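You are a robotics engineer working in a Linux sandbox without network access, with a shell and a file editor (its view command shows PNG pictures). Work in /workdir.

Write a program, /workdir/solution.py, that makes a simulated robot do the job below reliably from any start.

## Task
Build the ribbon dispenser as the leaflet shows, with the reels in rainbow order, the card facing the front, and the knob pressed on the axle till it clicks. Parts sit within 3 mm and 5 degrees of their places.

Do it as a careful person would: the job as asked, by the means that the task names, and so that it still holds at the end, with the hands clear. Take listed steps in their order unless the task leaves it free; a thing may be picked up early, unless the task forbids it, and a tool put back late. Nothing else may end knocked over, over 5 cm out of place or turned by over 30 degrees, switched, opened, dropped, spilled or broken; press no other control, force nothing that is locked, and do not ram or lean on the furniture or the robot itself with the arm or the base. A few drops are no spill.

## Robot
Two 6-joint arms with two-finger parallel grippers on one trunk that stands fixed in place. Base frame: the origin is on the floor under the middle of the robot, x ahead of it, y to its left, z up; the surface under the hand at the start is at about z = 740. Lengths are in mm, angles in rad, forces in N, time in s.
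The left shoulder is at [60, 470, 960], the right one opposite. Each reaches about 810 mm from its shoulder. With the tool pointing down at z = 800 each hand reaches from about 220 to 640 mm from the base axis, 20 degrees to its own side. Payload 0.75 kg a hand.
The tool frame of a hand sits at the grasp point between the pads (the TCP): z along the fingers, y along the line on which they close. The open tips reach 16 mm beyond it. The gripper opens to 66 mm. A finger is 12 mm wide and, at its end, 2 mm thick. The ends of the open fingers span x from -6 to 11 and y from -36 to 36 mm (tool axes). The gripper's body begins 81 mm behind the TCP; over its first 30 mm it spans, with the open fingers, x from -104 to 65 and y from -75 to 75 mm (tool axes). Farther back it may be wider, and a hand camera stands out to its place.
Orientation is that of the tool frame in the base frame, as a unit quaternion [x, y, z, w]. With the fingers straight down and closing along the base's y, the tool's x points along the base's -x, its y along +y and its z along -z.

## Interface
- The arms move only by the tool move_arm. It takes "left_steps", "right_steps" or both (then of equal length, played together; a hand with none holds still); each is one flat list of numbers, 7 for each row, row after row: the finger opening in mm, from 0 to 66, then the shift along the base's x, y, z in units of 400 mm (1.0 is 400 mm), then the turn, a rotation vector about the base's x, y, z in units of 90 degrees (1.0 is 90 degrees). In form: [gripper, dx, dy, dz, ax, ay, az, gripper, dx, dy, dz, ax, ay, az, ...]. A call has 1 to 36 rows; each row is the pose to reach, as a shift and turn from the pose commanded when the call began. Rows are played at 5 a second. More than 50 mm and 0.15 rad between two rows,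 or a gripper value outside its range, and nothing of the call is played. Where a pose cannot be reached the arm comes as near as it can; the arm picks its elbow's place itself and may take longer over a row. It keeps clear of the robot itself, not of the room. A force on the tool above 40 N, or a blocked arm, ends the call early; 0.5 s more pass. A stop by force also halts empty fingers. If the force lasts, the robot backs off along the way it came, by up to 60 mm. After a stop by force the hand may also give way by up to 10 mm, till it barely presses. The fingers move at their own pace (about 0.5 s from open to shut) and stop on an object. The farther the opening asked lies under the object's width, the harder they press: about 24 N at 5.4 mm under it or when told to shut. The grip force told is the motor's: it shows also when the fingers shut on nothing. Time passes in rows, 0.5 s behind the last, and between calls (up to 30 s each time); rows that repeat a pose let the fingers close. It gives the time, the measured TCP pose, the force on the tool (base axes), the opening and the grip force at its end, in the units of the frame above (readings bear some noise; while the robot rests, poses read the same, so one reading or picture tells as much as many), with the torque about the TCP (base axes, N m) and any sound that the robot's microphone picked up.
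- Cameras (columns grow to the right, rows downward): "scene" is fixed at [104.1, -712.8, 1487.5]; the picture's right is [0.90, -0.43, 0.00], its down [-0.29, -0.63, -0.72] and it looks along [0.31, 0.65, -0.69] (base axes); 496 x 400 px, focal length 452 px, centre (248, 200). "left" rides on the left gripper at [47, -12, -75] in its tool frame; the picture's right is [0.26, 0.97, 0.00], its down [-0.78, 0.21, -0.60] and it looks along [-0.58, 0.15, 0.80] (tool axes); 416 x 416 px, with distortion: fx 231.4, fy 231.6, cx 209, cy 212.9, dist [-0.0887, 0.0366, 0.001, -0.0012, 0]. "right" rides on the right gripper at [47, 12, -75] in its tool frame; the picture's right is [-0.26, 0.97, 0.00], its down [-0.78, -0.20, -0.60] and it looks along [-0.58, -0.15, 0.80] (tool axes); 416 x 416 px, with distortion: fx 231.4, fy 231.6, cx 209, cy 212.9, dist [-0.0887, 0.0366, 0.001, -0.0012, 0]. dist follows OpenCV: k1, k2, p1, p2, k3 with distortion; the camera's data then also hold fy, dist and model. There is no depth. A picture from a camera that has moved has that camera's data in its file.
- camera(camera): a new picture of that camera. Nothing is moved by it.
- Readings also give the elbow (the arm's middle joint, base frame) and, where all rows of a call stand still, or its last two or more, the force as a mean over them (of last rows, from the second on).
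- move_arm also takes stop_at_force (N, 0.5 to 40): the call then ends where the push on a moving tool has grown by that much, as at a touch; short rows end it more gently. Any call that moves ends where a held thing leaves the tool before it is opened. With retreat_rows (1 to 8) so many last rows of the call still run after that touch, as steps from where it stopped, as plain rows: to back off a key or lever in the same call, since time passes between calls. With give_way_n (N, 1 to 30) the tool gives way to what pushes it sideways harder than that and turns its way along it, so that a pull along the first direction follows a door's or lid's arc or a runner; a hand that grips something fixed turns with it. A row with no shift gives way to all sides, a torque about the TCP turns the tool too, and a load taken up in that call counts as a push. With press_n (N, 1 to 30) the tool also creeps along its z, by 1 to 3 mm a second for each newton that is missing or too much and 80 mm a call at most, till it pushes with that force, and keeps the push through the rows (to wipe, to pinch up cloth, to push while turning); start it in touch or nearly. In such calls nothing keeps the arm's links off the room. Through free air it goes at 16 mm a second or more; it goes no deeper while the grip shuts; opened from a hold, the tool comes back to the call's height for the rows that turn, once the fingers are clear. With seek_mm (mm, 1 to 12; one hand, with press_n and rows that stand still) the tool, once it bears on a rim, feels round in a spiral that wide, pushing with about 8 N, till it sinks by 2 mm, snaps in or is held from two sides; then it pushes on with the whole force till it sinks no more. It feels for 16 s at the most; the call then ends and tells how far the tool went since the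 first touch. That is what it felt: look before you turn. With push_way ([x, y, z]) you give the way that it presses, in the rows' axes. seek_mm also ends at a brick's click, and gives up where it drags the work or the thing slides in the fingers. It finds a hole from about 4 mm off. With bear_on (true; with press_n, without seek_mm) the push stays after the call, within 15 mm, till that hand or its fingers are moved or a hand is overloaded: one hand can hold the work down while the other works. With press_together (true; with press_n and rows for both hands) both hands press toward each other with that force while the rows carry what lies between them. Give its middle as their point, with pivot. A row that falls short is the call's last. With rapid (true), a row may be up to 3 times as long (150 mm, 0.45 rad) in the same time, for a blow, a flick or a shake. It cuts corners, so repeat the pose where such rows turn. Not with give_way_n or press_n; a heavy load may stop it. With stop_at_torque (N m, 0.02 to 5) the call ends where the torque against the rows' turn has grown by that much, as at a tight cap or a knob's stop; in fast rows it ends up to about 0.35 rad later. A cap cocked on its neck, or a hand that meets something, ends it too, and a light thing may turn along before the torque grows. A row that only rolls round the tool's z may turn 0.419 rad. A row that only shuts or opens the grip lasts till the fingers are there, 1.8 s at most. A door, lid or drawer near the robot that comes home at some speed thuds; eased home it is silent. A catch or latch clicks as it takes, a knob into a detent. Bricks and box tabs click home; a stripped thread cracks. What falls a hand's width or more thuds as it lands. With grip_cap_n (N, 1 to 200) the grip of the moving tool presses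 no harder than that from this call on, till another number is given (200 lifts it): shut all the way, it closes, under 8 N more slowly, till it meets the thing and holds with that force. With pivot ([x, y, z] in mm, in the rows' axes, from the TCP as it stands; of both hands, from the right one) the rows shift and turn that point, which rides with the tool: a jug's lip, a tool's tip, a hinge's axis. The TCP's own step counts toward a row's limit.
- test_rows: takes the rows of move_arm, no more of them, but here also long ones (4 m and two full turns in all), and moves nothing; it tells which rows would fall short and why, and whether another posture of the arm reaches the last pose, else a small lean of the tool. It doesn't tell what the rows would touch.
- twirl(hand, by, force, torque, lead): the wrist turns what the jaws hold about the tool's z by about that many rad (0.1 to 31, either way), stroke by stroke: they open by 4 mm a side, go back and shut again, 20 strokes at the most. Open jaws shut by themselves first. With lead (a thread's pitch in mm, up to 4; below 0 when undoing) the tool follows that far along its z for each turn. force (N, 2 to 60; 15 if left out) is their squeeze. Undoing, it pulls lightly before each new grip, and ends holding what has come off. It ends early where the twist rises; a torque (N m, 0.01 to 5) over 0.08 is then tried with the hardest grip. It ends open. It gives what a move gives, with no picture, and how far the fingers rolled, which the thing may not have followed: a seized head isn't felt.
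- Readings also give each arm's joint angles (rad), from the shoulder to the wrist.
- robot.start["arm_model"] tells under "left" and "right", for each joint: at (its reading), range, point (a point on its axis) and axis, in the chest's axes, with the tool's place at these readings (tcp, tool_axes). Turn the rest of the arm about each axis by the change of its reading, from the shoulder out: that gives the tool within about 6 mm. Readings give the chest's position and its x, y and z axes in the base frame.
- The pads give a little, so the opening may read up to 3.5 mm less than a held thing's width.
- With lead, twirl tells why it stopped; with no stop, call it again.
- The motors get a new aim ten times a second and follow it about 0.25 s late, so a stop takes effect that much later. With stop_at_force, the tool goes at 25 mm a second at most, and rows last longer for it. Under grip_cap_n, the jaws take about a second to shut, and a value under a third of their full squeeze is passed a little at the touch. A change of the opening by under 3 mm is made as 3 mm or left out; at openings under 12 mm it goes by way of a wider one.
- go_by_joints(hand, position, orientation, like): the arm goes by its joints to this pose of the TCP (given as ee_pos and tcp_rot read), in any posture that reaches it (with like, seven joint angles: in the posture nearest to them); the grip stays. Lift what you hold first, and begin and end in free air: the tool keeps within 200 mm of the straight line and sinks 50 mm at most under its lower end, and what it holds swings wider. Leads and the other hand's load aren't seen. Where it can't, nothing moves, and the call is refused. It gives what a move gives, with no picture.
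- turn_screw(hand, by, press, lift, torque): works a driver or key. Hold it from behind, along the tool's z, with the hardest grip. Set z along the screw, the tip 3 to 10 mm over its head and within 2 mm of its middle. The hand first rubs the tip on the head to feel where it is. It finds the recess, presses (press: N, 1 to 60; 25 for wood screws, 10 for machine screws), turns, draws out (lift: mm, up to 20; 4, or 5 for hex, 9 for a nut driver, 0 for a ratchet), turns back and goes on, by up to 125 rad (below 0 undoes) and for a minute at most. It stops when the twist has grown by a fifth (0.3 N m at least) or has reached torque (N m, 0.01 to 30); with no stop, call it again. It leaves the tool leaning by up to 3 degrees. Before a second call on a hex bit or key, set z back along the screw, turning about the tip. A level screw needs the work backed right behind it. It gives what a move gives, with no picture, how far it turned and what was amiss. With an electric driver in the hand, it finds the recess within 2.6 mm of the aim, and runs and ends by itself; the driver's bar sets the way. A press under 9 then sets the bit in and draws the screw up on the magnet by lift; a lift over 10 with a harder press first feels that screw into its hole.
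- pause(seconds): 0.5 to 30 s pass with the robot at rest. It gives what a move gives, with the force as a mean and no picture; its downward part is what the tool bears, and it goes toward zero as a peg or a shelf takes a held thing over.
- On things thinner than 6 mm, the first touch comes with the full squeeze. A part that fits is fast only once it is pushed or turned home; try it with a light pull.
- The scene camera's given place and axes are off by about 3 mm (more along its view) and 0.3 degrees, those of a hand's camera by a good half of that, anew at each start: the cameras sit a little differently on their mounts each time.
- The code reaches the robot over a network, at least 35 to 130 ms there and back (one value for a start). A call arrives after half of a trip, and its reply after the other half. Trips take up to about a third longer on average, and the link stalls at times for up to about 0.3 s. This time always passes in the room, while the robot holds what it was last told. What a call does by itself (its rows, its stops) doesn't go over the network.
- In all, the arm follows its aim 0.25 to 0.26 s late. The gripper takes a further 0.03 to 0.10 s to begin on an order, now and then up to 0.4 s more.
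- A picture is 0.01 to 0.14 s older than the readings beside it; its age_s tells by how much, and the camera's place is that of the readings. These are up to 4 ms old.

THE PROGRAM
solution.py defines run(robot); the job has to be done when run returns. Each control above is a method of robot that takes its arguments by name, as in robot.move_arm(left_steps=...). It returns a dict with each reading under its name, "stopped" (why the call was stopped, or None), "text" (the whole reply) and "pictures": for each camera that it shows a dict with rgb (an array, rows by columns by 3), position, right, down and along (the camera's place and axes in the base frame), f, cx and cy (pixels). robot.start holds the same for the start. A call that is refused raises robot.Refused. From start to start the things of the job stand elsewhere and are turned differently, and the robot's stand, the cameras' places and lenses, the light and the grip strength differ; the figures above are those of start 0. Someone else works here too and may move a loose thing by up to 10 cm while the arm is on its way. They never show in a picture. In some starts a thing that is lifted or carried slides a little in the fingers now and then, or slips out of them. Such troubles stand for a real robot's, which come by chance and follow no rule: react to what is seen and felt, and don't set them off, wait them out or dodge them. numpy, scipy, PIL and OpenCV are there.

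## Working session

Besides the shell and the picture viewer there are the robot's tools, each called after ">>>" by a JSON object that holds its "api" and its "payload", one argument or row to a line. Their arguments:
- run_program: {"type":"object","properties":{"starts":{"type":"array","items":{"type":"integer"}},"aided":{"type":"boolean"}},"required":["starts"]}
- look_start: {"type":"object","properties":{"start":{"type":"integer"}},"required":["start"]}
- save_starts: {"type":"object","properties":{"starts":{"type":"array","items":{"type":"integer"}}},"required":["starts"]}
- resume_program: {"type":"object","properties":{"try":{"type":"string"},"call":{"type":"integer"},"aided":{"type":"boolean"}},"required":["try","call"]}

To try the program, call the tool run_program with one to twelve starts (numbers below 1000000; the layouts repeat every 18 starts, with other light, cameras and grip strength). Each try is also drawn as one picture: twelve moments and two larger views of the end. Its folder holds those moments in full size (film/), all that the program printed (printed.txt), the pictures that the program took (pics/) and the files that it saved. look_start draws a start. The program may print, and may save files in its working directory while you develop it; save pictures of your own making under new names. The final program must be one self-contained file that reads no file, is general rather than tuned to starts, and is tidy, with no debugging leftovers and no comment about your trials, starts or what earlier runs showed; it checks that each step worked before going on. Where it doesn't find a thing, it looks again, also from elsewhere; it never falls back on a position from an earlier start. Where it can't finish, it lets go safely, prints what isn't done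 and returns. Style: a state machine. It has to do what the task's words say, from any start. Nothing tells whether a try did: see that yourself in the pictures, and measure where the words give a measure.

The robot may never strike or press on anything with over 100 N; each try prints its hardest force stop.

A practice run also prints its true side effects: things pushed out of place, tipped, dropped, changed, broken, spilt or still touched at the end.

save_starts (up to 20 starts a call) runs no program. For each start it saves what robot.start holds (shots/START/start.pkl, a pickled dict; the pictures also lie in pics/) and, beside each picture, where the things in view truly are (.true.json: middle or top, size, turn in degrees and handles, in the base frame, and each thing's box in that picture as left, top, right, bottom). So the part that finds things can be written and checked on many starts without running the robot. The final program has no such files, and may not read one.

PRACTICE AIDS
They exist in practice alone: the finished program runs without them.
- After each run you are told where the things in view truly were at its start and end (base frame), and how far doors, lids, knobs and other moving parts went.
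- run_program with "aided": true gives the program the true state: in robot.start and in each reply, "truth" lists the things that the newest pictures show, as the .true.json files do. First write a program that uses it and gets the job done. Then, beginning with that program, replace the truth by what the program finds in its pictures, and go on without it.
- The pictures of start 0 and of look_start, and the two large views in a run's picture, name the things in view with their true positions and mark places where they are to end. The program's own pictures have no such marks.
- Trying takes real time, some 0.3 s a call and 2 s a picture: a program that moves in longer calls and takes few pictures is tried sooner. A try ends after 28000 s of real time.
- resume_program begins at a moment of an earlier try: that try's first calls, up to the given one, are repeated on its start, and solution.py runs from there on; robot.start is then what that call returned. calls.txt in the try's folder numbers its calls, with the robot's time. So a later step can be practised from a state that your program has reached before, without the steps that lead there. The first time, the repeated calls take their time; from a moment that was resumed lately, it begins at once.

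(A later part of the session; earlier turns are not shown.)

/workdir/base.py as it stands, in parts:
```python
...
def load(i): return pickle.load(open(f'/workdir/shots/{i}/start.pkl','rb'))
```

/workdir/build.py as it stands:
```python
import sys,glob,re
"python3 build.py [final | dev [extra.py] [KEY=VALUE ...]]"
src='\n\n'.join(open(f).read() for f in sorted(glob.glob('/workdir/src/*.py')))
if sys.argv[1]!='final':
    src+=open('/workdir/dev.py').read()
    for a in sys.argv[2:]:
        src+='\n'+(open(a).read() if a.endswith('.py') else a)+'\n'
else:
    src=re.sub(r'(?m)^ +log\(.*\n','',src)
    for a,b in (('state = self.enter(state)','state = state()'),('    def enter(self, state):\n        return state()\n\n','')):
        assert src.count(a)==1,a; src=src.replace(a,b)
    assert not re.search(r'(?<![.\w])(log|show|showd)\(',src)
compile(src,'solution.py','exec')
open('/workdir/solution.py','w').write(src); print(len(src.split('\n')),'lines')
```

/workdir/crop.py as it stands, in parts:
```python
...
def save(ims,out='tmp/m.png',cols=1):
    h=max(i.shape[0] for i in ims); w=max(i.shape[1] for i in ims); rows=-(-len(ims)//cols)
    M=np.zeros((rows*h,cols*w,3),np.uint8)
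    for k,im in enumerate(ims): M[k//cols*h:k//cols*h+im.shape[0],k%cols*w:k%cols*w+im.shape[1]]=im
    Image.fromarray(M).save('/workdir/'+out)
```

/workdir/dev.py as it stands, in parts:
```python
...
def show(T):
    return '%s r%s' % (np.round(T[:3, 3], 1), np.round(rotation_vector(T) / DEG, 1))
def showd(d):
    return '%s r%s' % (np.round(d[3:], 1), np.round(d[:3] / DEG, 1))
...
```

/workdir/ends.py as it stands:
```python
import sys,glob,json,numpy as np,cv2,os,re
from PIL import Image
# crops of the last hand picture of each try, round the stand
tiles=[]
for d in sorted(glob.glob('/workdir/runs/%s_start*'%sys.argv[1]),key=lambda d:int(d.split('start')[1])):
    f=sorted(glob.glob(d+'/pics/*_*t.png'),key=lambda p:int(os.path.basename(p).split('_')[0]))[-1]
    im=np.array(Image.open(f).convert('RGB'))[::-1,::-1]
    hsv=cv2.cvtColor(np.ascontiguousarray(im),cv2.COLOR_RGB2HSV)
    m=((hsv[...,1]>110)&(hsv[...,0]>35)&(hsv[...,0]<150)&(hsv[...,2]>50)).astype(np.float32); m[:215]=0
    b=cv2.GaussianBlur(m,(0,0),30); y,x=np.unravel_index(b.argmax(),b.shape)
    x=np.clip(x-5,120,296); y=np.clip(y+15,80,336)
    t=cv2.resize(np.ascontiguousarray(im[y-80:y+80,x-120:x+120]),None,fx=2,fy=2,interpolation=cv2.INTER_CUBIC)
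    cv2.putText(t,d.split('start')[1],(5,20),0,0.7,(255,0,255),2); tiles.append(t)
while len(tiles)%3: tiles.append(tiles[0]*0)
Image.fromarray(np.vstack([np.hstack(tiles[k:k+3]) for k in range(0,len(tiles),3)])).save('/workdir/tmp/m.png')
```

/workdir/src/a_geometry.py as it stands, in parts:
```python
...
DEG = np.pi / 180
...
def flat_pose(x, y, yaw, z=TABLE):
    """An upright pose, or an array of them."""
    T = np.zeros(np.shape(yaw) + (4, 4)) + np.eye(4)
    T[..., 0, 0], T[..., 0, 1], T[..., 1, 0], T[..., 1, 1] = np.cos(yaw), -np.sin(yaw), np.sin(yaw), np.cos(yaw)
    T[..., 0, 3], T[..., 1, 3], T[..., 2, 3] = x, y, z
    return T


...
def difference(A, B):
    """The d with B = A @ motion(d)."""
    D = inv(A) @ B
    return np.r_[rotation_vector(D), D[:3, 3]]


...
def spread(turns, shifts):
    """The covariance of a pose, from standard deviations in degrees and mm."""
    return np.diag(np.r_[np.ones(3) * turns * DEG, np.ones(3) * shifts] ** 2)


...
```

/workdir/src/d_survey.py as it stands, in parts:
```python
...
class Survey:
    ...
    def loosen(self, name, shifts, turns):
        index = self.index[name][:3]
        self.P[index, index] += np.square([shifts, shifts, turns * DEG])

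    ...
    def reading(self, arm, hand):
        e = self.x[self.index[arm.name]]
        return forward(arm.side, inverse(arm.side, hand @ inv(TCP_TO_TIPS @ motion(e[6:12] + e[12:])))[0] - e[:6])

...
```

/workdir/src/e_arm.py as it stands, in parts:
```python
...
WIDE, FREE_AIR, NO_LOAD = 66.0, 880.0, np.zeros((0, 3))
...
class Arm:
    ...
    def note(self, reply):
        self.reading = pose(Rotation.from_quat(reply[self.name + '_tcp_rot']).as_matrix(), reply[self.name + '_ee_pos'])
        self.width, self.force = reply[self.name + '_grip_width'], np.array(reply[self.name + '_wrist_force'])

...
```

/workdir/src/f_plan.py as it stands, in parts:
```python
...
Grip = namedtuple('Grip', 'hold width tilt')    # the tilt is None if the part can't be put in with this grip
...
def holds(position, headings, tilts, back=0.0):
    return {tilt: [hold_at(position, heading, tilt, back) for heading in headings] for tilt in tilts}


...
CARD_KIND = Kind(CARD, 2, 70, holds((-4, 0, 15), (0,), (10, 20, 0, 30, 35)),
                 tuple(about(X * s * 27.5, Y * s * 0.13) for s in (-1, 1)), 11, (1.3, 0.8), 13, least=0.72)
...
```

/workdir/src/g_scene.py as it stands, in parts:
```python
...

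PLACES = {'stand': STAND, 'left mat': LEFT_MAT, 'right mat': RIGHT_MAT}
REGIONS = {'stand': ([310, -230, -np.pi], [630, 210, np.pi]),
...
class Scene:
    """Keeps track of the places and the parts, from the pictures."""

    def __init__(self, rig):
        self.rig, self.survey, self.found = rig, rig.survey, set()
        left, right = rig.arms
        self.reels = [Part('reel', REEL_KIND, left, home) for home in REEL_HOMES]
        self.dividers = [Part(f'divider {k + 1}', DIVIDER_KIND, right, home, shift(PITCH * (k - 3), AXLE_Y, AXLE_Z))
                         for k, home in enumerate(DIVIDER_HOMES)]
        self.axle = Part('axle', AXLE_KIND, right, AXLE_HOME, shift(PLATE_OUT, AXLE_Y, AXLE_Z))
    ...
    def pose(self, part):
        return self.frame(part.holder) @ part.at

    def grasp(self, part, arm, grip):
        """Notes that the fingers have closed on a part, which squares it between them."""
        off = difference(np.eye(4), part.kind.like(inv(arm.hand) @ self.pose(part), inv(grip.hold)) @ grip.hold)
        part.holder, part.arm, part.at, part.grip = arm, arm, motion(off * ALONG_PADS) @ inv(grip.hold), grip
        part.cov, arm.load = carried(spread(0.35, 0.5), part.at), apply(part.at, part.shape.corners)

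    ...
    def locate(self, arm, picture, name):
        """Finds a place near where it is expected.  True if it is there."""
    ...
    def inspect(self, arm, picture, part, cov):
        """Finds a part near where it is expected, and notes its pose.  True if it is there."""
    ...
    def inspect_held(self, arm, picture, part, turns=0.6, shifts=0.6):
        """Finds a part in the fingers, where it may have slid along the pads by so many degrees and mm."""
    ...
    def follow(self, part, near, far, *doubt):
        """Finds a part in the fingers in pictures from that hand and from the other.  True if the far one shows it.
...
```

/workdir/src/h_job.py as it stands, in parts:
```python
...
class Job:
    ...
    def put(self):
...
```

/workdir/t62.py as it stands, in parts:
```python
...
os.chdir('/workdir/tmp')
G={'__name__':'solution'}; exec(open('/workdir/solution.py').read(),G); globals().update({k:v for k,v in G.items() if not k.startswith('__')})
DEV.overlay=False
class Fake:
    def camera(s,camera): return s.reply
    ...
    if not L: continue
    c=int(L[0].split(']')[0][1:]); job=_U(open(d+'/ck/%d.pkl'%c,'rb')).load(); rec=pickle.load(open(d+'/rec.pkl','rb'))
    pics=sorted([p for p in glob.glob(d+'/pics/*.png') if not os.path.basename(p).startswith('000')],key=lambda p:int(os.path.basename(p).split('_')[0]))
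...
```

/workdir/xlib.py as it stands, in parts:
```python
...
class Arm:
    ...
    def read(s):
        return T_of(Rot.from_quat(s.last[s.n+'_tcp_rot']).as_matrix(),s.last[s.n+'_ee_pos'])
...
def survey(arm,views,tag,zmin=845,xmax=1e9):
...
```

View /workdir/tmp/m.png

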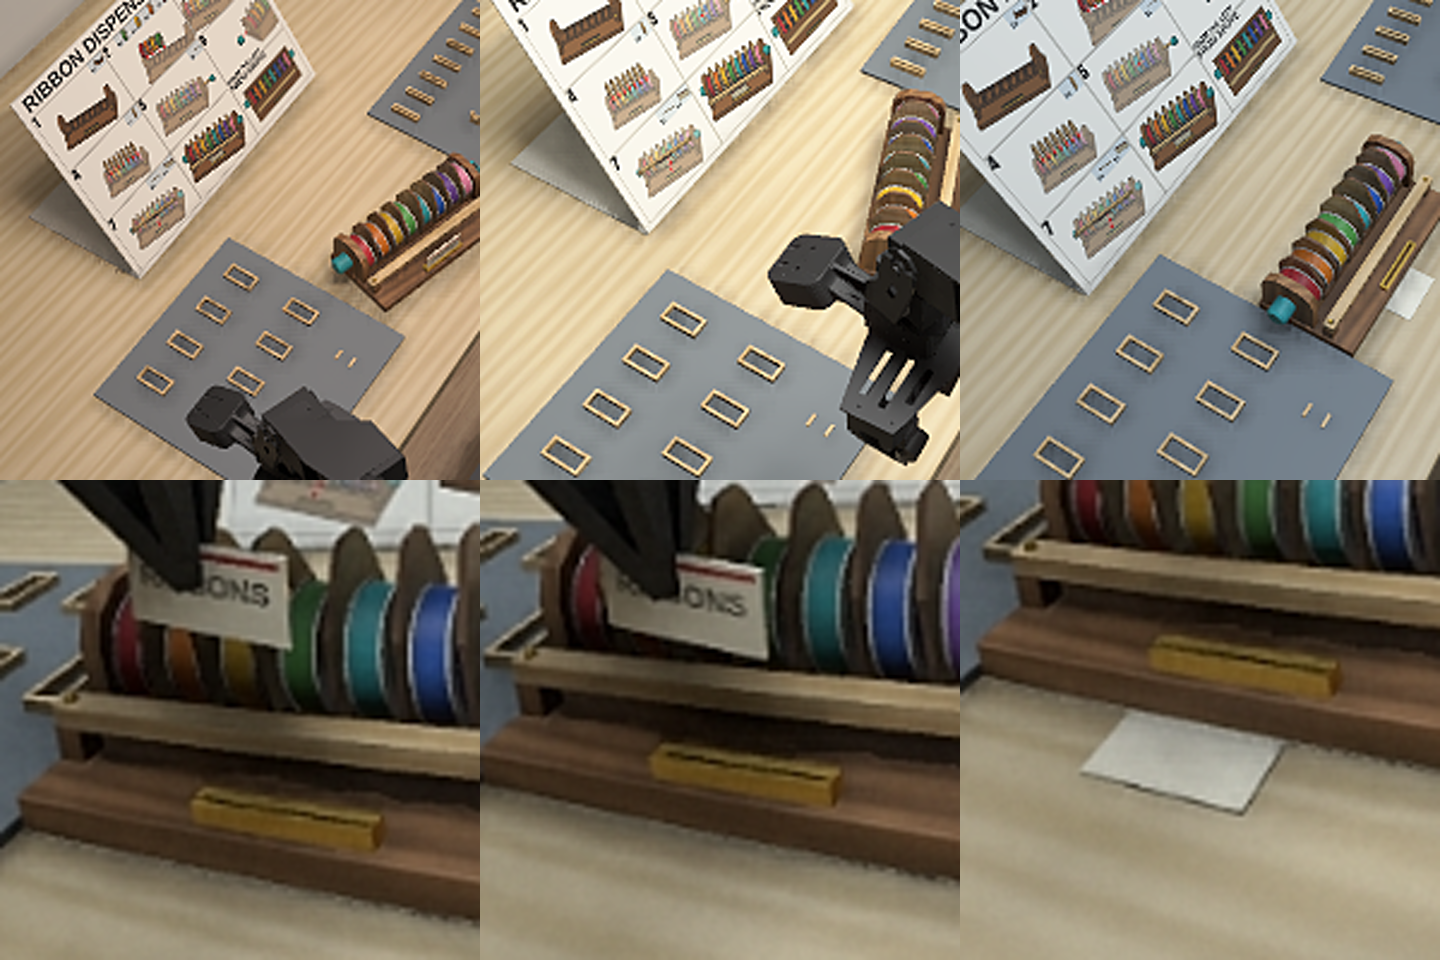

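```bash
cd /workdir; sed -n 100,162p src/b_shapes.py; for d in runs/050_start*; do echo "${d##*_} $(grep -E 'GATE card|DOWN card|SEATED card' $d/log.txt | cut -d' ' -f2- | tr -s ' ' | tr '\n' ';' | sed 's/card//g' | cut -c1-220)"; done
```

```text
    def distance(self, points):
        """How far each point lies outside the shape, at least."""
        return np.maximum.reduceat(points @ self.planes[:, :3].T - self.planes[:, 3], self.first_plane, axis=1).min(1)


# The stand's x runs along the axle to the right, its y to the back; its origin is under its middle.
AXLE_Y, AXLE_Z, DECK, PLATE_IN, PLATE_OUT, PLATE_TOP = 21.0, 38.7, 13.7, 95.3, 105.3, 69.7
PITCH, PIN_X, PIN_Y, POST_TOP, SLOT_Y = 25.0, 100.0, -25.0, 27.5, -47.0
PLATE_WIDTH, STAND_FEET, MAT_TOP = 60.0, 1.5, 7.0


def stand_shape():
    solids = [block(0, 0, 107.6, 54.6, 0, DECK), block(0, SLOT_Y, 31.4, 4.3, DECK, 20.8)]
    markings = [marking(ring(rectangle(-29.3, 29.3, SLOT_Y - 2.1, SLOT_Y + 2.1), 2, 20.8), Z)]
    plate = mirrored([(30, DECK), (30, 49.5), (25, 61.6), (12, PLATE_TOP)], AXLE_Y)
    hole = circle(AXLE_Y, AXLE_Z, 4.5, 12)
    for s in (-1, 1):
        solids += [prism(plate, 0, s * PLATE_IN, s * PLATE_OUT),
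                   block(0, AXLE_Y + s * 20.7, PLATE_IN, 2.15, DECK, 20.5),
                   block(s * PIN_X, PIN_Y, 5.9, 5.9, DECK, POST_TOP),
                   lathe([(POST_TOP, 2.4), (35.7, 2.4), (38.7, 1.5)], 2, (s * PIN_X, PIN_Y), 12)]
        markings += [marking(ring(hole, 0, s * PLATE_IN), -s * X), marking(ring(hole, 0, s * PLATE_OUT), s * X)]
        for x in np.arange(-3, 4) * PITCH + s * 3.3:
            rib = [(x - 1.5, DECK), (x + 1.5, DECK), (x + 1.5, 22.2), (x, 24.7), (x - 1.5, 22.2)]
            solids.append(prism(rib, 1, AXLE_Y - 18.55, AXLE_Y + 18.55))
    return Shape(solids, markings)


def reel_shape():
    solids = [lathe([(-6, 24), (6, 24)], drawn=False)] + [lathe([(s * 5.95, 25), (s * 7.05, 25)]) for s in (-1, 1)]
    return Shape(solids, [marking(ring(circle(0, 0, radius, 24), 0, s * 7.05), s * X)
                          for radius in (19, 11, 7.9) for s in (-1, 1)])


def divider_shape(above=-np.inf):
    tab, body = [(17.8, -25), (17.8, -14)], [(26, -14), (26, 16.8), (14.7, 36.7), (7.4, 45)]
    return Shape([prism(mirrored(tab + body), 0, -1.5, 1.5), prism(mirrored(body), 0, -1.5, 1.5, drawn=False)],
                 [marking(ring(circle(0, 0, 5.8, 16), 0, s * 1.5), s * X) for s in (-1, 1)], above=above)


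AXLE_LENGTH, TAB_CORNER = 224.0, np.array([0, 17.8, -25])
STAND, REEL, DIVIDER, CROWN = stand_shape(), reel_shape(), divider_shape(), divider_shape(above=20)
AXLE = Shape([lathe([(-AXLE_LENGTH, 1.4), (2.4 - AXLE_LENGTH, 3.8), (0, 3.8)]), lathe([(0, 10.9), (15.6, 10.9), (18, 8.2)])])
KNOB = Shape([lathe([(-20, 8.4), (-17.5, 11), (0, 11)])], [marking(ring(circle(0, 0, 4.4, 12), 0, 0), X)])
BAR = Shape([block(0, 0, 106, 6, 0, 8)], [marking(ring(circle(s * PIN_X, 0, 3, 12), 2, 8), Z) for s in (-1, 1)])
CARD = Shape([block(0, 0, 27.5, 1, 0, 28)], [marking(ring(rectangle(-25.5, 25.5, 24, 26.1), 1, -1), -Y)])

# Each mat has the axes of a stand that faces the robot.  The homes are where the parts lie on it.
REEL_HOMES = [shift(x, y, 32) for y in (-47.5, 47.5) for x in (-90, -30, 30, 90)]
DIVIDER_HOMES = [shift(38 * k, 0, 32) for k in range(-3, 4)]
KNOB_HOME, CARD_HOME = shift(75, -132.8, 18.1), shift(-60.6, -133.5, MAT_TOP)
AXLE_HOME, BAR_HOME = shift(103, -90.6, 23.2), shift(0, -165, 15.9)
LEFT_MAT = Shape([box(-144.9, 134.8, -178.4, 101.3, 0, MAT_TOP), block(-60.6, -133.5, 31.4, 4, MAT_TOP, 15.9)]
                 + [block(65, -132.8 + s * 11, 6.8, 1.5, MAT_TOP, 10.1) for s in (-1, 1)]
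                 + [block(*home[:2, 3], 10.8, 22, MAT_TOP, 14) for home in REEL_HOMES], step=3)
RIGHT_MAT = Shape([box(-139.8, 139.8, -229.8, 49.8, 0, MAT_TOP)]
                  + [block(*home[:2, 3], 4.65, 21.5, MAT_TOP, 15.9) for home in DIVIDER_HOMES]
                  + [block(x, -90.6, 4, 7.1, MAT_TOP, 24.3) for x in (-69.8, 60)]
                  + [block(x, -165, 3.9, 11.9, MAT_TOP, 15.9) for x in (-60, 60)], step=3)
TRUNK = Shape([box(-100, TRUNK_FRONT, -450, 450, 600, TRUNK_TOP)], step=500)

CAMERA_MOUNT = {1: motion([-0.5442, -0.4186, 1.2641, 44.2, -12.5, -91.1]),
                -1: motion([-0.4484, -0.5827, 1.7593, 44.2, 12.5, -91.1])}
start55 GATE  [ 0.5 0.6 11.1];DOWN  [-0.3 0.6 2.4];SEATED  right [[85 57 67]];
start56 GATE  [-2.6 -0.8 7.1];GATE  [-0.2 -1.2 8.4];GATE  [-0.3 -1. 8.2];GATE  [-0.6 0.1 7.4];DOWN  [-0.1 0.6 -0.6];SEATED  right [[95 86 86]];
start57 GATE  [-2.1 -0. 9. ];GATE  [ 0.2 1.2 10.2];GATE  [-0.1 0.7 9.7];DOWN  [ 0. -0.1 0.2];SEATED  right [[92 63 73]];
start58 GATE  [-2.9 -1. 6.8];GATE  [-1.8 -0.9 7. ];GATE  [-0.7 -0.3 6. ];DOWN  [0.4 0.3 0. ];SEATED  right [[96 75 83]];
start59 GATE  [ 1. 0.8 11.8];GATE  [ 0.8 0.7 11.5];DOWN  [ 0.1 -0.1 -0.2];SEATED  right [[93 79 81]];
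start60 GATE  [-0. 1.4 11. ];GATE  [-1. -0.4 8.2];DOWN  [ 0.1 -0.2 -0.3];SEATED  right [[96 71 74]];
start61 GATE  [0.6 0.3 9.7];DOWN  [-0.1 0.6 -0.3];SEATED  right [[59 65 75]];SEATED  left [[93 75 70]];SEATED  left [[80 69 77]];SEATED  left [[100 80 72]];
start62 GATE  [-2.2 -0.4 9.9];GATE  [ 0.9 -0.6 11.5];DOWN  [-0.3 0. -0.8];SEATED  right [[91 62 67]];
start63 GATE  [ 1.4 0.2 12.4];GATE  [ 1.5 0.2 12.3];GATE  [ 0.9 0.4 11.9];GATE  [ 0.7 0.2 11.9];DOWN  [ 0.7 0.1 -0.1];SEATED  right [[87 77 75]];
start64 GATE  [ 0.1 0.7 10.4];DOWN  [ 0.3 -0.5 -0.3];SEATED  right [[80 68 76]];SEATED  left [[76 75 73]];SEATED  left [[94 67 75]];
start65 GATE  [-0.3 0.6 10.8];DOWN  [0.3 0.4 0.5];SEATED  right [[70 58 70]];SEATED  left [[70 58 70]];SEATED  left [[64 75 57]];SEATED  left [[98 96 92]];
start66 GATE  [-0.9 -0.5 10.6];DOWN  [ 0.1 0.2 -0.7];SEATED  right [[62 52 50]];
```

```bash
cd /workdir; cp solution.py solution_final_054.py; cat > solution.py <<'E'
def run(robot):
    s = robot.start
    print({k: s[k] for k in ('left_ee_pos', 'left_wrist_force', 'left_grip_width', 'left_finger_force')})
    robot.pause(seconds=0.5)
    robot.camera(camera='left'); robot.camera(camera='right')
E
for n in 1515 1522; do cat runs/054_start71/pics/${n}_left.json | tr -d ' \n' | cut -c1-200; echo; done
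```

```text
{"position":[393.2,38.8,916.4],"right":[0.9706,0.2202,-0.0974],"down":[0.2116,-0.5877,0.7809],"along":[0.1147,-0.7785,-0.617],"f":231.4,"cx":209.0,"cy":212.9,"fy":231.6,"dist":[-0.0887,0.0366,0.001,-0

{"position":[394.3,37.8,898.6],"right":[0.9697,0.223,-0.0998],"down":[0.2151,-0.5855,0.7816],"along":[0.1158,-0.7794,-0.6158],"f":231.4,"cx":209.0,"cy":212.9,"fy":231.6,"dist":[-0.0887,0.0366,0.001,-0
```

>>> {"api": "resume_program", "payload": {
  "try": "054_start71",
  "call": 1467
}}

```text
start 71: the program ran to its end; ended at 1688 s after 3 calls; force stops 0; side effects: rb card is still touched; rb card does not stay where it was left; picture: runs/055_start71/film.png
truly, at the start (base frame, mm): ribbon stand middle [493.0, -130.0, 776.0], turned 162.0 degrees; ribbon reel middle [584.0, 206.0, 772.0], turned -178.0 degrees; ribbon reel middle [491.0, 143.0, 772.0], turned -178.0 degrees; ribbon reel middle [588.0, 86.0, 772.0], turned -178.0 degrees; ribbon reel middle [487.0, 263.0, 772.0], turned -178.0 degrees; ribbon reel middle [493.0, 83.0, 772.0], turned -178.0 degrees; ribbon reel middle [586.0, 146.0, 772.0], turned -178.0 degrees; ribbon reel middle [489.0, 203.0, 772.0], turned -178.0 degrees; ribbon reel middle [582.0, 266.0, 772.0], turned -178.0 degrees; plywood divider middle [576.0, -265.0, 782.0], turned 2.0 degrees; plywood divider middle [577.0, -303.0, 782.0], turned 2.0 degrees; plywood divider middle [579.0, -341.0, 782.0], turned 2.0 degrees; plywood divider middle [580.0, -379.0, 782.0], turned 2.0 degrees; plywood divider middle [582.0, -417.0, 782.0], turned 2.0 degrees; plywood divider middle [583.0, -454.0, 782.0], turned 2.0 degrees; plywood divider middle [585.0, -492.0, 782.0], turned 2.0 degrees
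truly, at the end (base frame, mm): ribbon stand middle [450.0, -43.0, 776.0], turned -92.0 degrees; ribbon reel middle [474.0, 43.0, 781.0], turned -2.0 degrees; ribbon reel middle [474.0, 18.0, 781.0], turned -2.0 degrees; ribbon reel middle [473.0, -7.0, 781.0], turned -2.0 degrees; ribbon reel middle [473.0, -32.0, 780.0], turned -2.0 degrees; ribbon reel middle [471.0, -57.0, 781.0], turned -2.0 degrees; ribbon reel middle [469.0, -81.0, 780.0], turned -2.0 degrees; ribbon reel middle [468.0, -106.0, 781.0], turned -2.0 degrees; ribbon reel middle [468.0, -131.0, 781.0], turned -2.0 degrees; plywood divider middle [474.0, 33.0, 791.0], turned 178.0 degrees; plywood divider middle [473.0, 8.0, 791.0], turned 178.0 degrees; plywood divider middle [473.0, -17.0, 791.0], turned 178.0 degrees; plywood divider middle [471.0, -46.0, 791.0], turned 178.0 degrees; plywood divider middle [471.0, -71.0, 791.0], turned 178.0 degrees; plywood divider middle [470.0, -94.0, 790.0], turned -2.0 degrees; plywood divider middle [468.0, -119.0, 790.0], turned -2.0 degrees
{'left_ee_pos': [405.5, -28.1, 815.0], 'left_wrist_force': [0.2, 1.9, 2.4], 'left_grip_width': 0.7, 'left_finger_force': 28.8}
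```

```bash
cd /workdir; cp solution_final_054.py solution.py; ls runs/055_start71/pics | tail -6; python3 - <<'E'
import glob,numpy as np,cv2
from PIL import Image
P=sorted(glob.glob('/workdir/runs/055_start71/pics/*_left.png'),key=lambda p:int(p.split('/')[-1].split('_')[0]))[-1]
Q=sorted(glob.glob('/workdir/runs/055_start71/pics/*_right.png'),key=lambda p:int(p.split('/')[-1].split('_')[0]))[-1]
print(P,Q)
U=[]
for n,(y,x) in ((P,(210,130)),(Q,(260,135))):
    im=np.array(Image.open(n).convert('RGB'))[::-1,::-1]
    U.append(cv2.resize(np.ascontiguousarray(im[y:y+130,x:x+130]),None,fx=5,fy=5,interpolation=cv2.INTER_CUBIC))
Image.fromarray(np.hstack(U)).save('/workdir/tmp/m.png')
E
```

```text
1536_left.json
1536_left.png
1537_right.json
1537_right.png
/workdir/runs/055_start71/pics/1536_left.png /workdir/runs/055_start71/pics/1537_right.png
```

View /workdir/tmp/m.png

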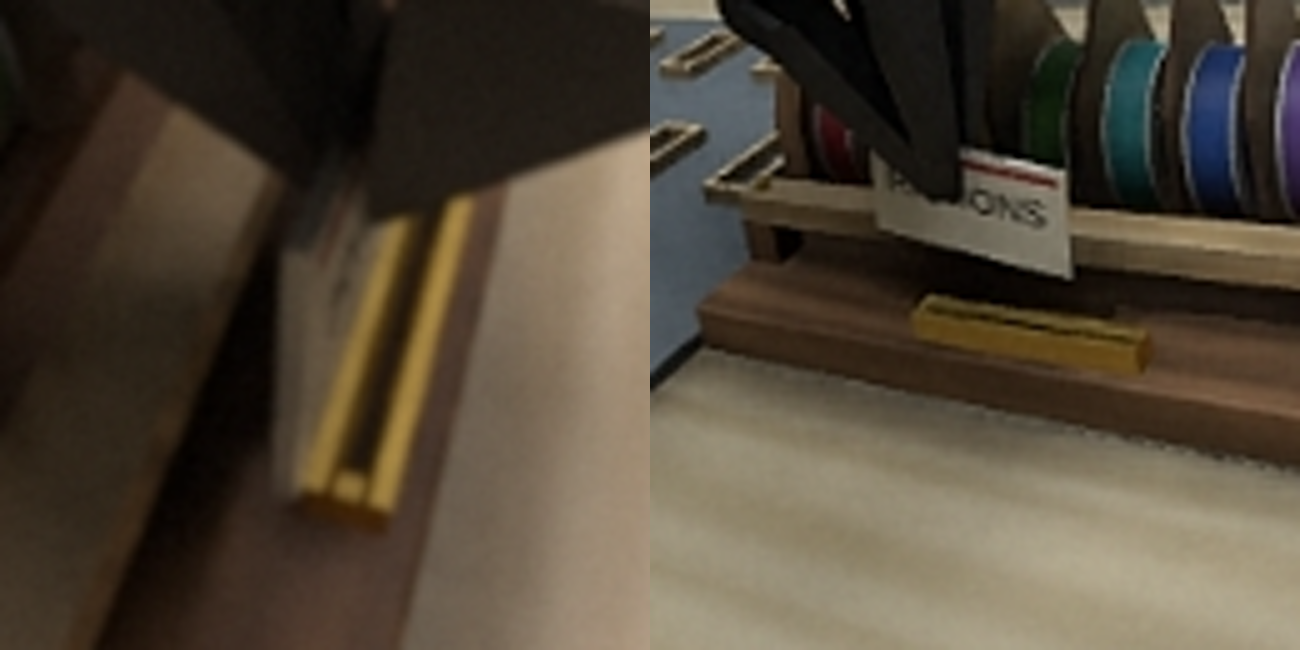

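```bash
cd /workdir; python3 build.py dev
```

```text
2196 lines
```

>>> {"api": "run_program", "payload": {
  "starts": [71,67,75,76,79,80,81,82]
}}

```text
start 71: the program ran to its end; ended at 1604 s after 1374 calls; force stops 0; side effects: none; picture: runs/056_start71/film.png
truly, at the start (base frame, mm): ribbon stand middle [493.0, -130.0, 776.0], turned 162.0 degrees; ribbon reel middle [584.0, 206.0, 772.0], turned -178.0 degrees; ribbon reel middle [491.0, 143.0, 772.0], turned -178.0 degrees; ribbon reel middle [588.0, 86.0, 772.0], turned -178.0 degrees; ribbon reel middle [487.0, 263.0, 772.0], turned -178.0 degrees; ribbon reel middle [493.0, 83.0, 772.0], turned -178.0 degrees; ribbon reel middle [586.0, 146.0, 772.0], turned -178.0 degrees; ribbon reel middle [489.0, 203.0, 772.0], turned -178.0 degrees; ribbon reel middle [582.0, 266.0, 772.0], turned -178.0 degrees; plywood divider middle [576.0, -265.0, 782.0], turned 2.0 degrees; plywood divider middle [577.0, -303.0, 782.0], turned 2.0 degrees; plywood divider middle [579.0, -341.0, 782.0], turned 2.0 degrees; plywood divider middle [580.0, -379.0, 782.0], turned 2.0 degrees; plywood divider middle [582.0, -417.0, 782.0], turned 2.0 degrees; plywood divider middle [583.0, -454.0, 782.0], turned 2.0 degrees; plywood divider middle [585.0, -492.0, 782.0], turned 2.0 degrees
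truly, at the end (base frame, mm): ribbon stand middle [430.0, -109.0, 776.0], turned -104.0 degrees; ribbon reel middle [472.0, -28.0, 781.0], turned -14.0 degrees; ribbon reel middle [466.0, -53.0, 781.0], turned -14.0 degrees; ribbon reel middle [460.0, -77.0, 781.0], turned -14.0 degrees; ribbon reel middle [453.0, -102.0, 781.0], turned -14.0 degrees; ribbon reel middle [449.0, -125.0, 780.0], turned -14.0 degrees; ribbon reel middle [441.0, -150.0, 781.0], turned -14.0 degrees; ribbon reel middle [436.0, -174.0, 781.0], turned -13.0 degrees; ribbon reel middle [430.0, -198.0, 781.0], turned -14.0 degrees; plywood divider middle [468.0, -41.0, 790.0], turned 166.0 degrees; plywood divider middle [463.0, -65.0, 790.0], turned 166.0 degrees; plywood divider middle [457.0, -89.0, 790.0], turned 166.0 degrees; plywood divider middle [450.0, -116.0, 791.0], turned 166.0 degrees; plywood divider middle [444.0, -140.0, 791.0], turned 166.0 degrees; plywood divider middle [439.0, -162.0, 790.0], turned 166.0 degrees; plywood divider middle [433.0, -186.0, 790.0], turned -14.0 degrees
The dispenser is built.
calls 1374 sim 1604 s, real 1017 s

start 67: the program ran to its end; ended at 1656 s after 1334 calls; force stops 0; side effects: none; picture: runs/056_start67/film.png
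truly, at the start (base frame, mm): ribbon stand middle [385.0, -105.0, 776.0], turned 38.0 degrees; ribbon reel middle [470.0, 207.0, 772.0], turned 179.0 degrees; ribbon reel middle [374.0, 148.0, 772.0], turned 179.0 degrees; ribbon reel middle [469.0, 87.0, 772.0], turned 179.0 degrees; ribbon reel middle [376.0, 268.0, 772.0], turned 179.0 degrees; ribbon reel middle [374.0, 88.0, 772.0], turned 179.0 degrees; ribbon reel middle [469.0, 147.0, 772.0], turned 179.0 degrees; ribbon reel middle [375.0, 208.0, 772.0], turned 179.0 degrees; ribbon reel middle [471.0, 267.0, 772.0], turned 179.0 degrees; plywood divider middle [464.0, -343.0, 782.0], turned 0.0 degrees; plywood divider middle [464.0, -381.0, 782.0], turned 0.0 degrees; plywood divider middle [464.0, -419.0, 782.0], turned 0.0 degrees; plywood divider middle [463.0, -457.0, 782.0], turned 0.0 degrees; plywood divider middle [463.0, -495.0, 782.0], turned 0.0 degrees; plywood divider middle [463.0, -533.0, 782.0], turned 0.0 degrees; plywood divider middle [463.0, -571.0, 782.0], turned 0.0 degrees
truly, at the end (base frame, mm): ribbon stand middle [358.0, -127.0, 776.0], turned -59.0 degrees; ribbon reel middle [331.0, -41.0, 781.0], turned -149.0 degrees; ribbon reel middle [344.0, -62.0, 780.0], turned -149.0 degrees; ribbon reel middle [356.0, -84.0, 781.0], turned -149.0 degrees; ribbon reel middle [369.0, -105.0, 781.0], turned -149.0 degrees; ribbon reel middle [383.0, -127.0, 781.0], turned -149.0 degrees; ribbon reel middle [394.0, -149.0, 781.0], turned -149.0 degrees; ribbon reel middle [408.0, -171.0, 780.0], turned -149.0 degrees; plywood divider middle [337.0, -52.0, 790.0], turned 31.0 degrees; plywood divider middle [350.0, -73.0, 790.0], turned 31.0 degrees; plywood divider middle [363.0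, -95.0, 790.0], turned 31.0 degrees; plywood divider middle [376.0, -116.0, 790.0], turned 31.0 degrees; plywood divider middle [389.0, -138.0, 790.0], turned 31.0 degrees; plywood divider middle [401.0, -160.0, 790.0], turned 31.0 degrees; plywood divider middle [414.0, -181.0, 790.0], turned 31.0 degrees; axle rod middle [378.0, -119.0, 780.0], turned -149.0 degrees
The dispenser is built.
calls 1334 sim 1656 s, real 1015 s

start 75: the program ran to its end; ended at 1703 s after 1419 calls; force stops 0; side effects: none; picture: runs/056_start75/film.png
truly, at the start (base frame, mm): ribbon stand middle [503.0, -91.0, 776.0], turned -154.0 degrees; ribbon reel middle [572.0, 221.0, 772.0], turned -178.0 degrees; ribbon reel middle [479.0, 157.0, 772.0], turned -178.0 degrees; ribbon reel middle [577.0, 101.0, 772.0], turned -178.0 degrees; ribbon reel middle [475.0, 277.0, 772.0], turned -178.0 degrees; ribbon reel middle [482.0, 97.0, 772.0], turned -178.0 degrees; ribbon reel middle [574.0, 161.0, 772.0], turned -178.0 degrees; ribbon reel middle [477.0, 217.0, 772.0], turned -178.0 degrees; ribbon reel middle [570.0, 281.0, 772.0], turned -178.0 degrees; plywood divider middle [578.0, -244.0, 782.0], turned -2.0 degrees; plywood divider middle [577.0, -282.0, 782.0], turned -2.0 degrees; plywood divider middle [575.0, -320.0, 782.0], turned -2.0 degrees; plywood divider middle [574.0, -358.0, 782.0], turned -2.0 degrees; plywood divider middle [572.0, -396.0, 782.0], turned -2.0 degrees; plywood divider middle [571.0, -434.0, 782.0], turned -2.0 degrees; plywood divider middle [569.0, -472.0, 782.0], turned -2.0 degrees
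truly, at the end (base frame, mm): ribbon stand middle [441.0, -87.0, 776.0], turned -102.0 degrees; ribbon reel middle [478.0, -5.0, 781.0], turned -11.0 degrees; ribbon reel middle [475.0, -30.0, 780.0], turned -12.0 degrees; ribbon reel middle [469.0, -55.0, 781.0], turned -12.0 degrees; ribbon reel middle [463.0, -79.0, 780.0], turned -12.0 degrees; ribbon reel middle [460.0, -103.0, 780.0], turned -12.0 degrees; ribbon reel middle [454.0, -129.0, 781.0], turned -12.0 degrees; ribbon reel middle [449.0, -153.0, 781.0], turned -12.0 degrees; ribbon reel middle [445.0, -177.0, 781.0], turned -12.0 degrees; plywood divider middle [477.0, -18.0, 790.0], turned 168.0 degrees; plywood divider middle [472.0, -42.0, 790.0], turned 168.0 degrees; plywood divider middle [467.0, -67.0, 790.0], turned 168.0 degrees; plywood divider middle [461.0, -94.0, 791.0], turned 168.0 degrees; plywood divider middle [456.0, -118.0, 791.0], turned 168.0 degrees; plywood divider middle [451.0, -140.0, 790.0], turned 168.0 degrees; plywood divider middle [446.0, -165.0, 790.0], turned -12.0 degrees
Trouble: the knob does not go on the axle.
The dispenser is built.
calls 1419 sim 1703 s, real 1060 s

start 76: the program ran to its end; ended at 1713 s after 1439 calls; force stops 0; side effects: none; picture: runs/056_start76/film.png
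truly, at the start (base frame, mm): ribbon stand middle [540.0, -135.0, 776.0], turned -82.0 degrees; ribbon reel middle [572.0, 174.0, 772.0], turned -180.0 degrees; ribbon reel middle [477.0, 113.0, 772.0], turned -180.0 degrees; ribbon reel middle [573.0, 54.0, 772.0], turned -180.0 degrees; ribbon reel middle [476.0, 233.0, 772.0], turned -180.0 degrees; ribbon reel middle [478.0, 53.0, 772.0], turned -180.0 degrees; ribbon reel middle [572.0, 114.0, 772.0], turned -180.0 degrees; ribbon reel middle [477.0, 173.0, 772.0], turned -180.0 degrees; ribbon reel middle [571.0, 234.0, 772.0], turned -180.0 degrees; plywood divider middle [579.0, -310.0, 782.0], turned 3.0 degrees; plywood divider middle [581.0, -348.0, 782.0], turned 3.0 degrees; plywood divider middle [583.0, -386.0, 782.0], turned 3.0 degrees; plywood divider middle [585.0, -424.0, 782.0], turned 3.0 degrees; plywood divider middle [587.0, -462.0, 782.0], turned 3.0 degrees; plywood divider middle [589.0, -500.0, 782.0], turned 3.0 degrees; plywood divider middle [591.0, -538.0, 782.0], turned 3.0 degrees
truly, at the end (base frame, mm): ribbon stand middle [415.0, -123.0, 776.0], turned -74.0 degrees; ribbon reel middle [410.0, -34.0, 780.0], turned 16.0 degrees; ribbon reel middle [419.0, -58.0, 780.0], turned 16.0 degrees; ribbon reel middle [424.0, -82.0, 780.0], turned 16.0 degrees; ribbon reel middle [433.0, -105.0, 781.0], turned -164.0 degrees; ribbon reel middle [440.0, -130.0, 781.0], turned -164.0 degrees; ribbon reel middle [446.0, -154.0, 781.0], turned -164.0 degrees; ribbon reel middle [452.0, -177.0, 781.0], turned -164.0 degrees; ribbon reel middle [459.0, -202.0, 781.0], turned -164.0 degrees; plywood divider middle [415.0, -45.0, 790.0], turned 16.0 degrees; plywood divider middle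 [421.0, -67.0, 791.0], turned 16.0 degrees; plywood divider middle [428.0, -91.0, 791.0], turned 16.0 degrees; plywood divider middle [436.0, -117.0, 790.0], turned 16.0 degrees; plywood divider middle [442.0, -141.0, 790.0], turned 16.0 degrees; plywood divider middle [449.0, -166.0, 790.0], turned -164.0 degrees; plywood divider middle [456.0, -190.0, 790.0], turned 16.0 degrees
The dispenser is built.
calls 1439 sim 1713 s, real 1060 s

start 79: the program ran to its end; ended at 1600 s after 1325 calls; force stops 0; side effects: none; picture: runs/056_start79/film.png
truly, at the start (base frame, mm): ribbon stand middle [412.0, -81.0, 776.0], turned 105.0 degrees; ribbon reel middle [475.0, 257.0, 772.0], turned 175.0 degrees; ribbon reel middle [375.0, 205.0, 772.0], turned 175.0 degrees; ribbon reel middle [465.0, 138.0, 772.0], turned 175.0 degrees; ribbon reel middle [385.0, 325.0, 772.0], turned 175.0 degrees; ribbon reel middle [370.0, 146.0, 772.0], turned 175.0 degrees; ribbon reel middle [470.0, 197.0, 772.0], turned 175.0 degrees; ribbon reel middle [380.0, 265.0, 772.0], turned 175.0 degrees; ribbon reel middle [480.0, 317.0, 772.0], turned 175.0 degrees; plywood divider middle [466.0, -253.0, 782.0], turned 4.0 degrees; plywood divider middle [468.0, -291.0, 782.0], turned 4.0 degrees; plywood divider middle [471.0, -329.0, 782.0], turned 4.0 degrees; plywood divider middle [473.0, -367.0, 782.0], turned 4.0 degrees; plywood divider middle [475.0, -405.0, 782.0], turned 4.0 degrees; plywood divider middle [478.0, -443.0, 782.0], turned 4.0 degrees; plywood divider middle [480.0, -480.0, 782.0], turned 4.0 degrees
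truly, at the end (base frame, mm): ribbon stand middle [442.0, -72.0, 776.0], turned -106.0 degrees; ribbon reel middle [488.0, 7.0, 780.0], turned -16.0 degrees; ribbon reel middle [480.0, -17.0, 781.0], turned -16.0 degrees; ribbon reel middle [473.0, -41.0, 781.0], turned 164.0 degrees; ribbon reel middle [466.0, -66.0, 781.0], turned 165.0 degrees; ribbon reel middle [460.0, -90.0, 781.0], turned 164.0 degrees; ribbon reel middle [451.0, -113.0, 781.0], turned -16.0 degrees; ribbon reel middle [445.0, -137.0, 781.0], turned -16.0 degrees; ribbon reel middle [438.0, -162.0, 781.0], turned 164.0 degrees; plywood divider middle [483.0, -5.0, 790.0], turned 164.0 degrees; plywood divider middle [476.0, -30.0, 790.0], turned 163.0 degrees; plywood divider middle [469.0, -54.0, 790.0], turned 164.0 degrees; plywood divider middle [462.0, -78.0, 790.0], turned 164.0 degrees; plywood divider middle [455.0, -102.0, 790.0], turned 164.0 degrees; plywood divider middle [448.0, -125.0, 790.0], turned 164.0 degrees; plywood divider middle [441.0, -149.0, 790.0], turned 164.0 degrees
The dispenser is built.
calls 1325 sim 1600 s, real 982 s

start 80: the program ran to its end; ended at 1559 s after 1319 calls; force stops 0; side effects: none; picture: runs/056_start80/film.png
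truly, at the start (base frame, mm): ribbon stand middle [437.0, -110.0, 776.0], turned 54.0 degrees; ribbon reel middle [523.0, 221.0, 772.0], turned -177.0 degrees; ribbon reel middle [432.0, 156.0, 772.0], turned -177.0 degrees; ribbon reel middle [530.0, 101.0, 772.0], turned -177.0 degrees; ribbon reel middle [425.0, 275.0, 772.0], turned -177.0 degrees; ribbon reel middle [435.0, 96.0, 772.0], turned -177.0 degrees; ribbon reel middle [526.0, 161.0, 772.0], turned -177.0 degrees; ribbon reel middle [428.0, 216.0, 772.0], turned -177.0 degrees; ribbon reel middle [519.0, 281.0, 772.0], turned -177.0 degrees; plywood divider middle [529.0, -300.0, 782.0], turned -4.0 degrees; plywood divider middle [527.0, -338.0, 782.0], turned -4.0 degrees; plywood divider middle [524.0, -376.0, 782.0], turned -4.0 degrees; plywood divider middle [521.0, -414.0, 782.0], turned -4.0 degrees; plywood divider middle [519.0, -451.0, 782.0], turned -4.0 degrees; plywood divider middle [516.0, -489.0, 782.0], turned -4.0 degrees; plywood divider middle [514.0, -527.0, 782.0], turned -4.0 degrees
truly, at the end (base frame, mm): ribbon stand middle [409.0, -109.0, 776.0], turned -66.0 degrees; ribbon reel middle [393.0, -20.0, 781.0], turned -156.0 degrees; ribbon reel middle [403.0, -43.0, 781.0], turned -157.0 degrees; ribbon reel middle [413.0, -67.0, 781.0], turned -156.0 degrees; ribbon reel middle [424.0, -88.0, 781.0], turned -156.0 degrees; ribbon reel middle [434.0, -112.0, 781.0], turned -156.0 degrees; ribbon reel middle [444.0, -134.0, 781.0], turned -156.0 degrees; ribbon reel middle [454.0, -158.0, 781.0], turned -156.0 degrees; ribbon reel middle [464.0, -181.0, 781.0], turned -156.0 degrees; plywood divider middle [398.0, -32.0, 790.0], turned 24.0 degrees; plywood divider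 middle [409.0, -54.0, 790.0], turned 24.0 degrees; plywood divider middle [418.0, -77.0, 790.0], turned 24.0 degrees; plywood divider middle [429.0, -100.0, 790.0], turned 23.0 degrees; plywood divider middle [439.0, -125.0, 791.0], turned 24.0 degrees; plywood divider middle [449.0, -146.0, 790.0], turned 24.0 degrees; plywood divider middle [459.0, -169.0, 790.0], turned 24.0 degrees
The dispenser is built.
calls 1319 sim 1559 s, real 953 s

start 81: the program ran to its end; ended at 1509 s after 1303 calls; force stops 0; side effects: none; picture: runs/056_start81/film.png
truly, at the start (base frame, mm): ribbon stand middle [484.0, -16.0, 776.0], turned 57.0 degrees; ribbon reel middle [533.0, 289.0, 772.0], turned -179.0 degrees; ribbon reel middle [439.0, 227.0, 772.0], turned -179.0 degrees; ribbon reel middle [535.0, 169.0, 772.0], turned -179.0 degrees; ribbon reel middle [437.0, 347.0, 772.0], turned -179.0 degrees; ribbon reel middle [440.0, 167.0, 772.0], turned -179.0 degrees; ribbon reel middle [534.0, 229.0, 772.0], turned -179.0 degrees; ribbon reel middle [438.0, 287.0, 772.0], turned -179.0 degrees; ribbon reel middle [532.0, 349.0, 772.0], turned -179.0 degrees; plywood divider middle [530.0, -214.0, 782.0], turned 2.0 degrees; plywood divider middle [531.0, -252.0, 782.0], turned 2.0 degrees; plywood divider middle [532.0, -290.0, 782.0], turned 2.0 degrees; plywood divider middle [533.0, -328.0, 782.0], turned 2.0 degrees; plywood divider middle [534.0, -366.0, 782.0], turned 2.0 degrees; plywood divider middle [536.0, -442.0, 782.0], turned 2.0 degrees; axle rod middle [442.0, -330.0, 763.0], turned -178.0 degrees
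truly, at the end (base frame, mm): ribbon stand middle [407.0, -61.0, 776.0], turned -68.0 degrees; ribbon reel middle [404.0, 5.0, 781.0], turned -158.0 degrees; ribbon reel middle [414.0, -18.0, 781.0], turned -158.0 degrees; ribbon reel middle [422.0, -41.0, 781.0], turned -158.0 degrees; ribbon reel middle [431.0, -65.0, 781.0], turned -158.0 degrees; plywood divider middle [408.0, -7.0, 790.0], turned -158.0 degrees; plywood divider middle [417.0, -30.0, 790.0], turned 22.0 degrees; plywood divider middle [427.0, -55.0, 791.0], turned 22.0 degrees; plywood divider middle [436.0, -78.0, 791.0], turned 22.0 degrees; plywood divider middle [445.0, -99.0, 790.0], turned 21.0 degrees; plywood divider middle [454.0, -123.0, 790.0], turned 21.0 degrees; guide bar middle [384.0, -70.0, 773.0], turned -68.0 degrees; name card middle [363.0, -78.0, 769.0], turned -68.0 degrees; axle knob middle [384.0, 55.0, 780.0], turned 22.0 degrees; divider board middle [431.0, -335.0, 753.0], turned -88.0 degrees; reel board middle [448.0, 264.0, 748.0], turned -89.0 degrees
The dispenser is built.
calls 1303 sim 1509 s, real 961 s

start 82: the program ran to its end; ended at 1597 s after 1348 calls; force stops 0; side effects: none; picture: runs/056_start82/film.png
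truly, at the start (base frame, mm): ribbon stand middle [546.0, 30.0, 776.0], turned -159.0 degrees; ribbon reel middle [619.0, 394.0, 772.0], turned -176.0 degrees; ribbon reel middle [529.0, 327.0, 772.0], turned -176.0 degrees; ribbon reel middle [628.0, 274.0, 772.0], turned -176.0 degrees; ribbon reel middle [520.0, 446.0, 772.0], turned -176.0 degrees; ribbon reel middle [533.0, 267.0, 772.0], turned -176.0 degrees; ribbon reel middle [624.0, 334.0, 772.0], turned -176.0 degrees; ribbon reel middle [524.0, 387.0, 772.0], turned -176.0 degrees; ribbon reel middle [614.0, 454.0, 772.0], turned -176.0 degrees; plywood divider middle [625.0, -177.0, 782.0], turned 1.0 degrees; plywood divider middle [626.0, -215.0, 782.0], turned 1.0 degrees; plywood divider middle [627.0, -253.0, 782.0], turned 1.0 degrees; plywood divider middle [627.0, -291.0, 782.0], turned 1.0 degrees; plywood divider middle [628.0, -329.0, 782.0], turned 1.0 degrees; plywood divider middle [629.0, -367.0, 782.0], turned 1.0 degrees; plywood divider middle [630.0, -405.0, 782.0], turned 1.0 degrees
truly, at the end (base frame, mm): ribbon stand middle [476.0, -23.0, 776.0], turned -77.0 degrees; ribbon reel middle [477.0, 68.0, 780.0], turned 13.0 degrees; ribbon reel middle [481.0, 42.0, 780.0], turned 13.0 degrees; ribbon reel middle [489.0, 18.0, 781.0], turned 13.0 degrees; ribbon reel middle [494.0, -6.0, 780.0], turned 14.0 degrees; ribbon reel middle [500.0, -30.0, 780.0], turned 13.0 degrees; ribbon reel middle [505.0, -54.0, 780.0], turned 13.0 degrees; ribbon reel middle [510.0, -79.0, 781.0], turned 13.0 degrees; ribbon reel middle [517.0, -103.0, 781.0], turned 13.0 degrees; plywood divider middle [479.0, 54.0, 790.0], turned 13.0 degrees; plywood divider middle [485.0, 30.0, 790.0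], turned 13.0 degrees; plywood divider middle [490.0, 6.0, 790.0], turned 13.0 degrees; plywood divider middle [497.0, -18.0, 790.0], turned 13.0 degrees; plywood divider middle [502.0, -43.0, 790.0], turned 13.0 degrees; plywood divider middle [508.0, -67.0, 790.0], turned 13.0 degrees; plywood divider middle [514.0, -91.0, 790.0], turned 13.0 degrees
Trouble: the fingers do not get round the yellow reel.
The dispenser is built.
calls 1348 sim 1597 s, real 959 s
```

```bash
cd /workdir; python3 ends.py 056; grep -E "=====.*card" runs/056_start71/log.txt; cat > t63.py <<'E'
import sys,glob,os,pickle,json,numpy as np
from PIL import Image
os.chdir('/workdir/tmp'); os.system('rm -rf ov log.txt')
G={'__name__':'solution'}; exec(open('/workdir/solution.py').read(),G); globals().update({k:v for k,v in G.items() if not k.startswith('__')})
class Fake:
    def camera(s,camera): return s.reply
DEV.robot=fake=Fake()
d='/workdir/runs/056_start71'; P='/workdir/runs/054_start71/pics/'
c=int([l for l in open(d+'/log.txt') if '===== take card' in l][0].split(']')[0][1:])
job=_U(open(d+'/ck/%d.pkl'%c,'rb')).load(); rec=pickle.load(open(d+'/rec.pkl','rb'))
def cam(j):
    R=np.array([j['right'],j['down'],j['along']]).T; u,_,v=np.linalg.svd(R); return pose(u@v,j['position'])
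NOM={}
for n,name,k,q in rec:
    if name=='camera':
        a=k['camera']; NOM[a]=inv(pose(Rotation.from_quat(q[a+'_tcp_rot']).as_matrix(),q[a+'_ee_pos']))@cam(q['pictures'][a])
L,R,S,card=job.left,job.right,job.scene,job.scene.card
def look(n):
    arm=L if 'left' in n else R; j=json.load(open(P+n+'.json')); j['rgb']=np.array(Image.open(P+n+'.png').convert('RGB'))
    arm.reading=cam(j)@inv(NOM[arm.name]); job.rig.settled=True; fake.reply={'pictures':{arm.name:j}}; DEV.calls=int(n.split('_')[0]); return arm.look()
job.survey.put('stand',flat_pose(450,-43,-92*DEG),6,2)
for n in ('1464_right',): p=look(n); print(n,S.locate(R,p,'stand'),show(job.stand))
L.opening=WIDE; L.width=66
p=look('1485_left'); job.survey.loosen('left mat',4,1); print(S.locate(L,p,'left mat'),S.inspect(L,p,card,spread(1.5,1.5)))
p=look('1488_left'); job.survey.loosen('left mat',.3,.1); print(S.locate(L,p,'left mat'),S.inspect(L,p,card,spread(1.5,1.5)))
L.opening=0; L.width=0.7; p=look('1501_left')
tilt=min(CARD_KIND.holds,key=lambda t:norm(difference(S.pose(card)@CARD_KIND.holds[t][0],L.hand)[:3])); print('tilt',tilt)
grip=Grip(CARD_KIND.holds[tilt][0],2,tilt); keep=L.reading; L.reading=job.survey.reading(L,S.pose(card)@grip.hold); S.grasp(card,L,grip); L.reading=keep
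def rep(tag): print(tag,'tips in card',show(inv(card.at)), 'sd',showd(np.sqrt(np.diag(card.cov))))
rep('grasp'); print(S.inspect_held(L,p,card,1.5,1)); rep('lift')
near=look('1504_left'); far=look('1507_right'); job.survey.loosen('stand',2,1); print(S.locate(R,far,'stand'),S.follow(card,near,far,8,5)); rep('witness')
for a,b in (('1508_left','1509_right'),('1515_left','1516_right'),('1522_left','1523_right')):
    near,far=look(a),look(b); job.survey.loosen('stand',.5,.3); print(S.locate(L,near,'stand'),S.locate(R,far,'stand'),S.follow(card,near,far)); rep(a)
E
python3 t63.py; grep -E "CARD|REJECT" tmp/log.txt | cut -c1-170
```

```text
[1276] ===== choose card t=1491 real 944
[1276] ===== take card t=1491 real 944
[1297] ===== choose card t=1516 real 955
[1297] ===== put card t=1516 real 955
[1364] ===== let_go card t=1584 real 1010
[1368] ===== confirm card t=1591 real 1012Traceback (most recent call last):
  File "/workdir/t63.py", line 16, in <module>
    a=k['camera']; NOM[a]=inv(pose(Rotation.from_quat(q[a+'_tcp_rot']).as_matrix(),q[a+'_ee_pos']))@cam(q['pictures'][a])
                                                      ~^^^^^^^^^^^^^^
KeyError: 'left_tcp_rot'
grep: tmp/log.txt: No such file or directory
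```

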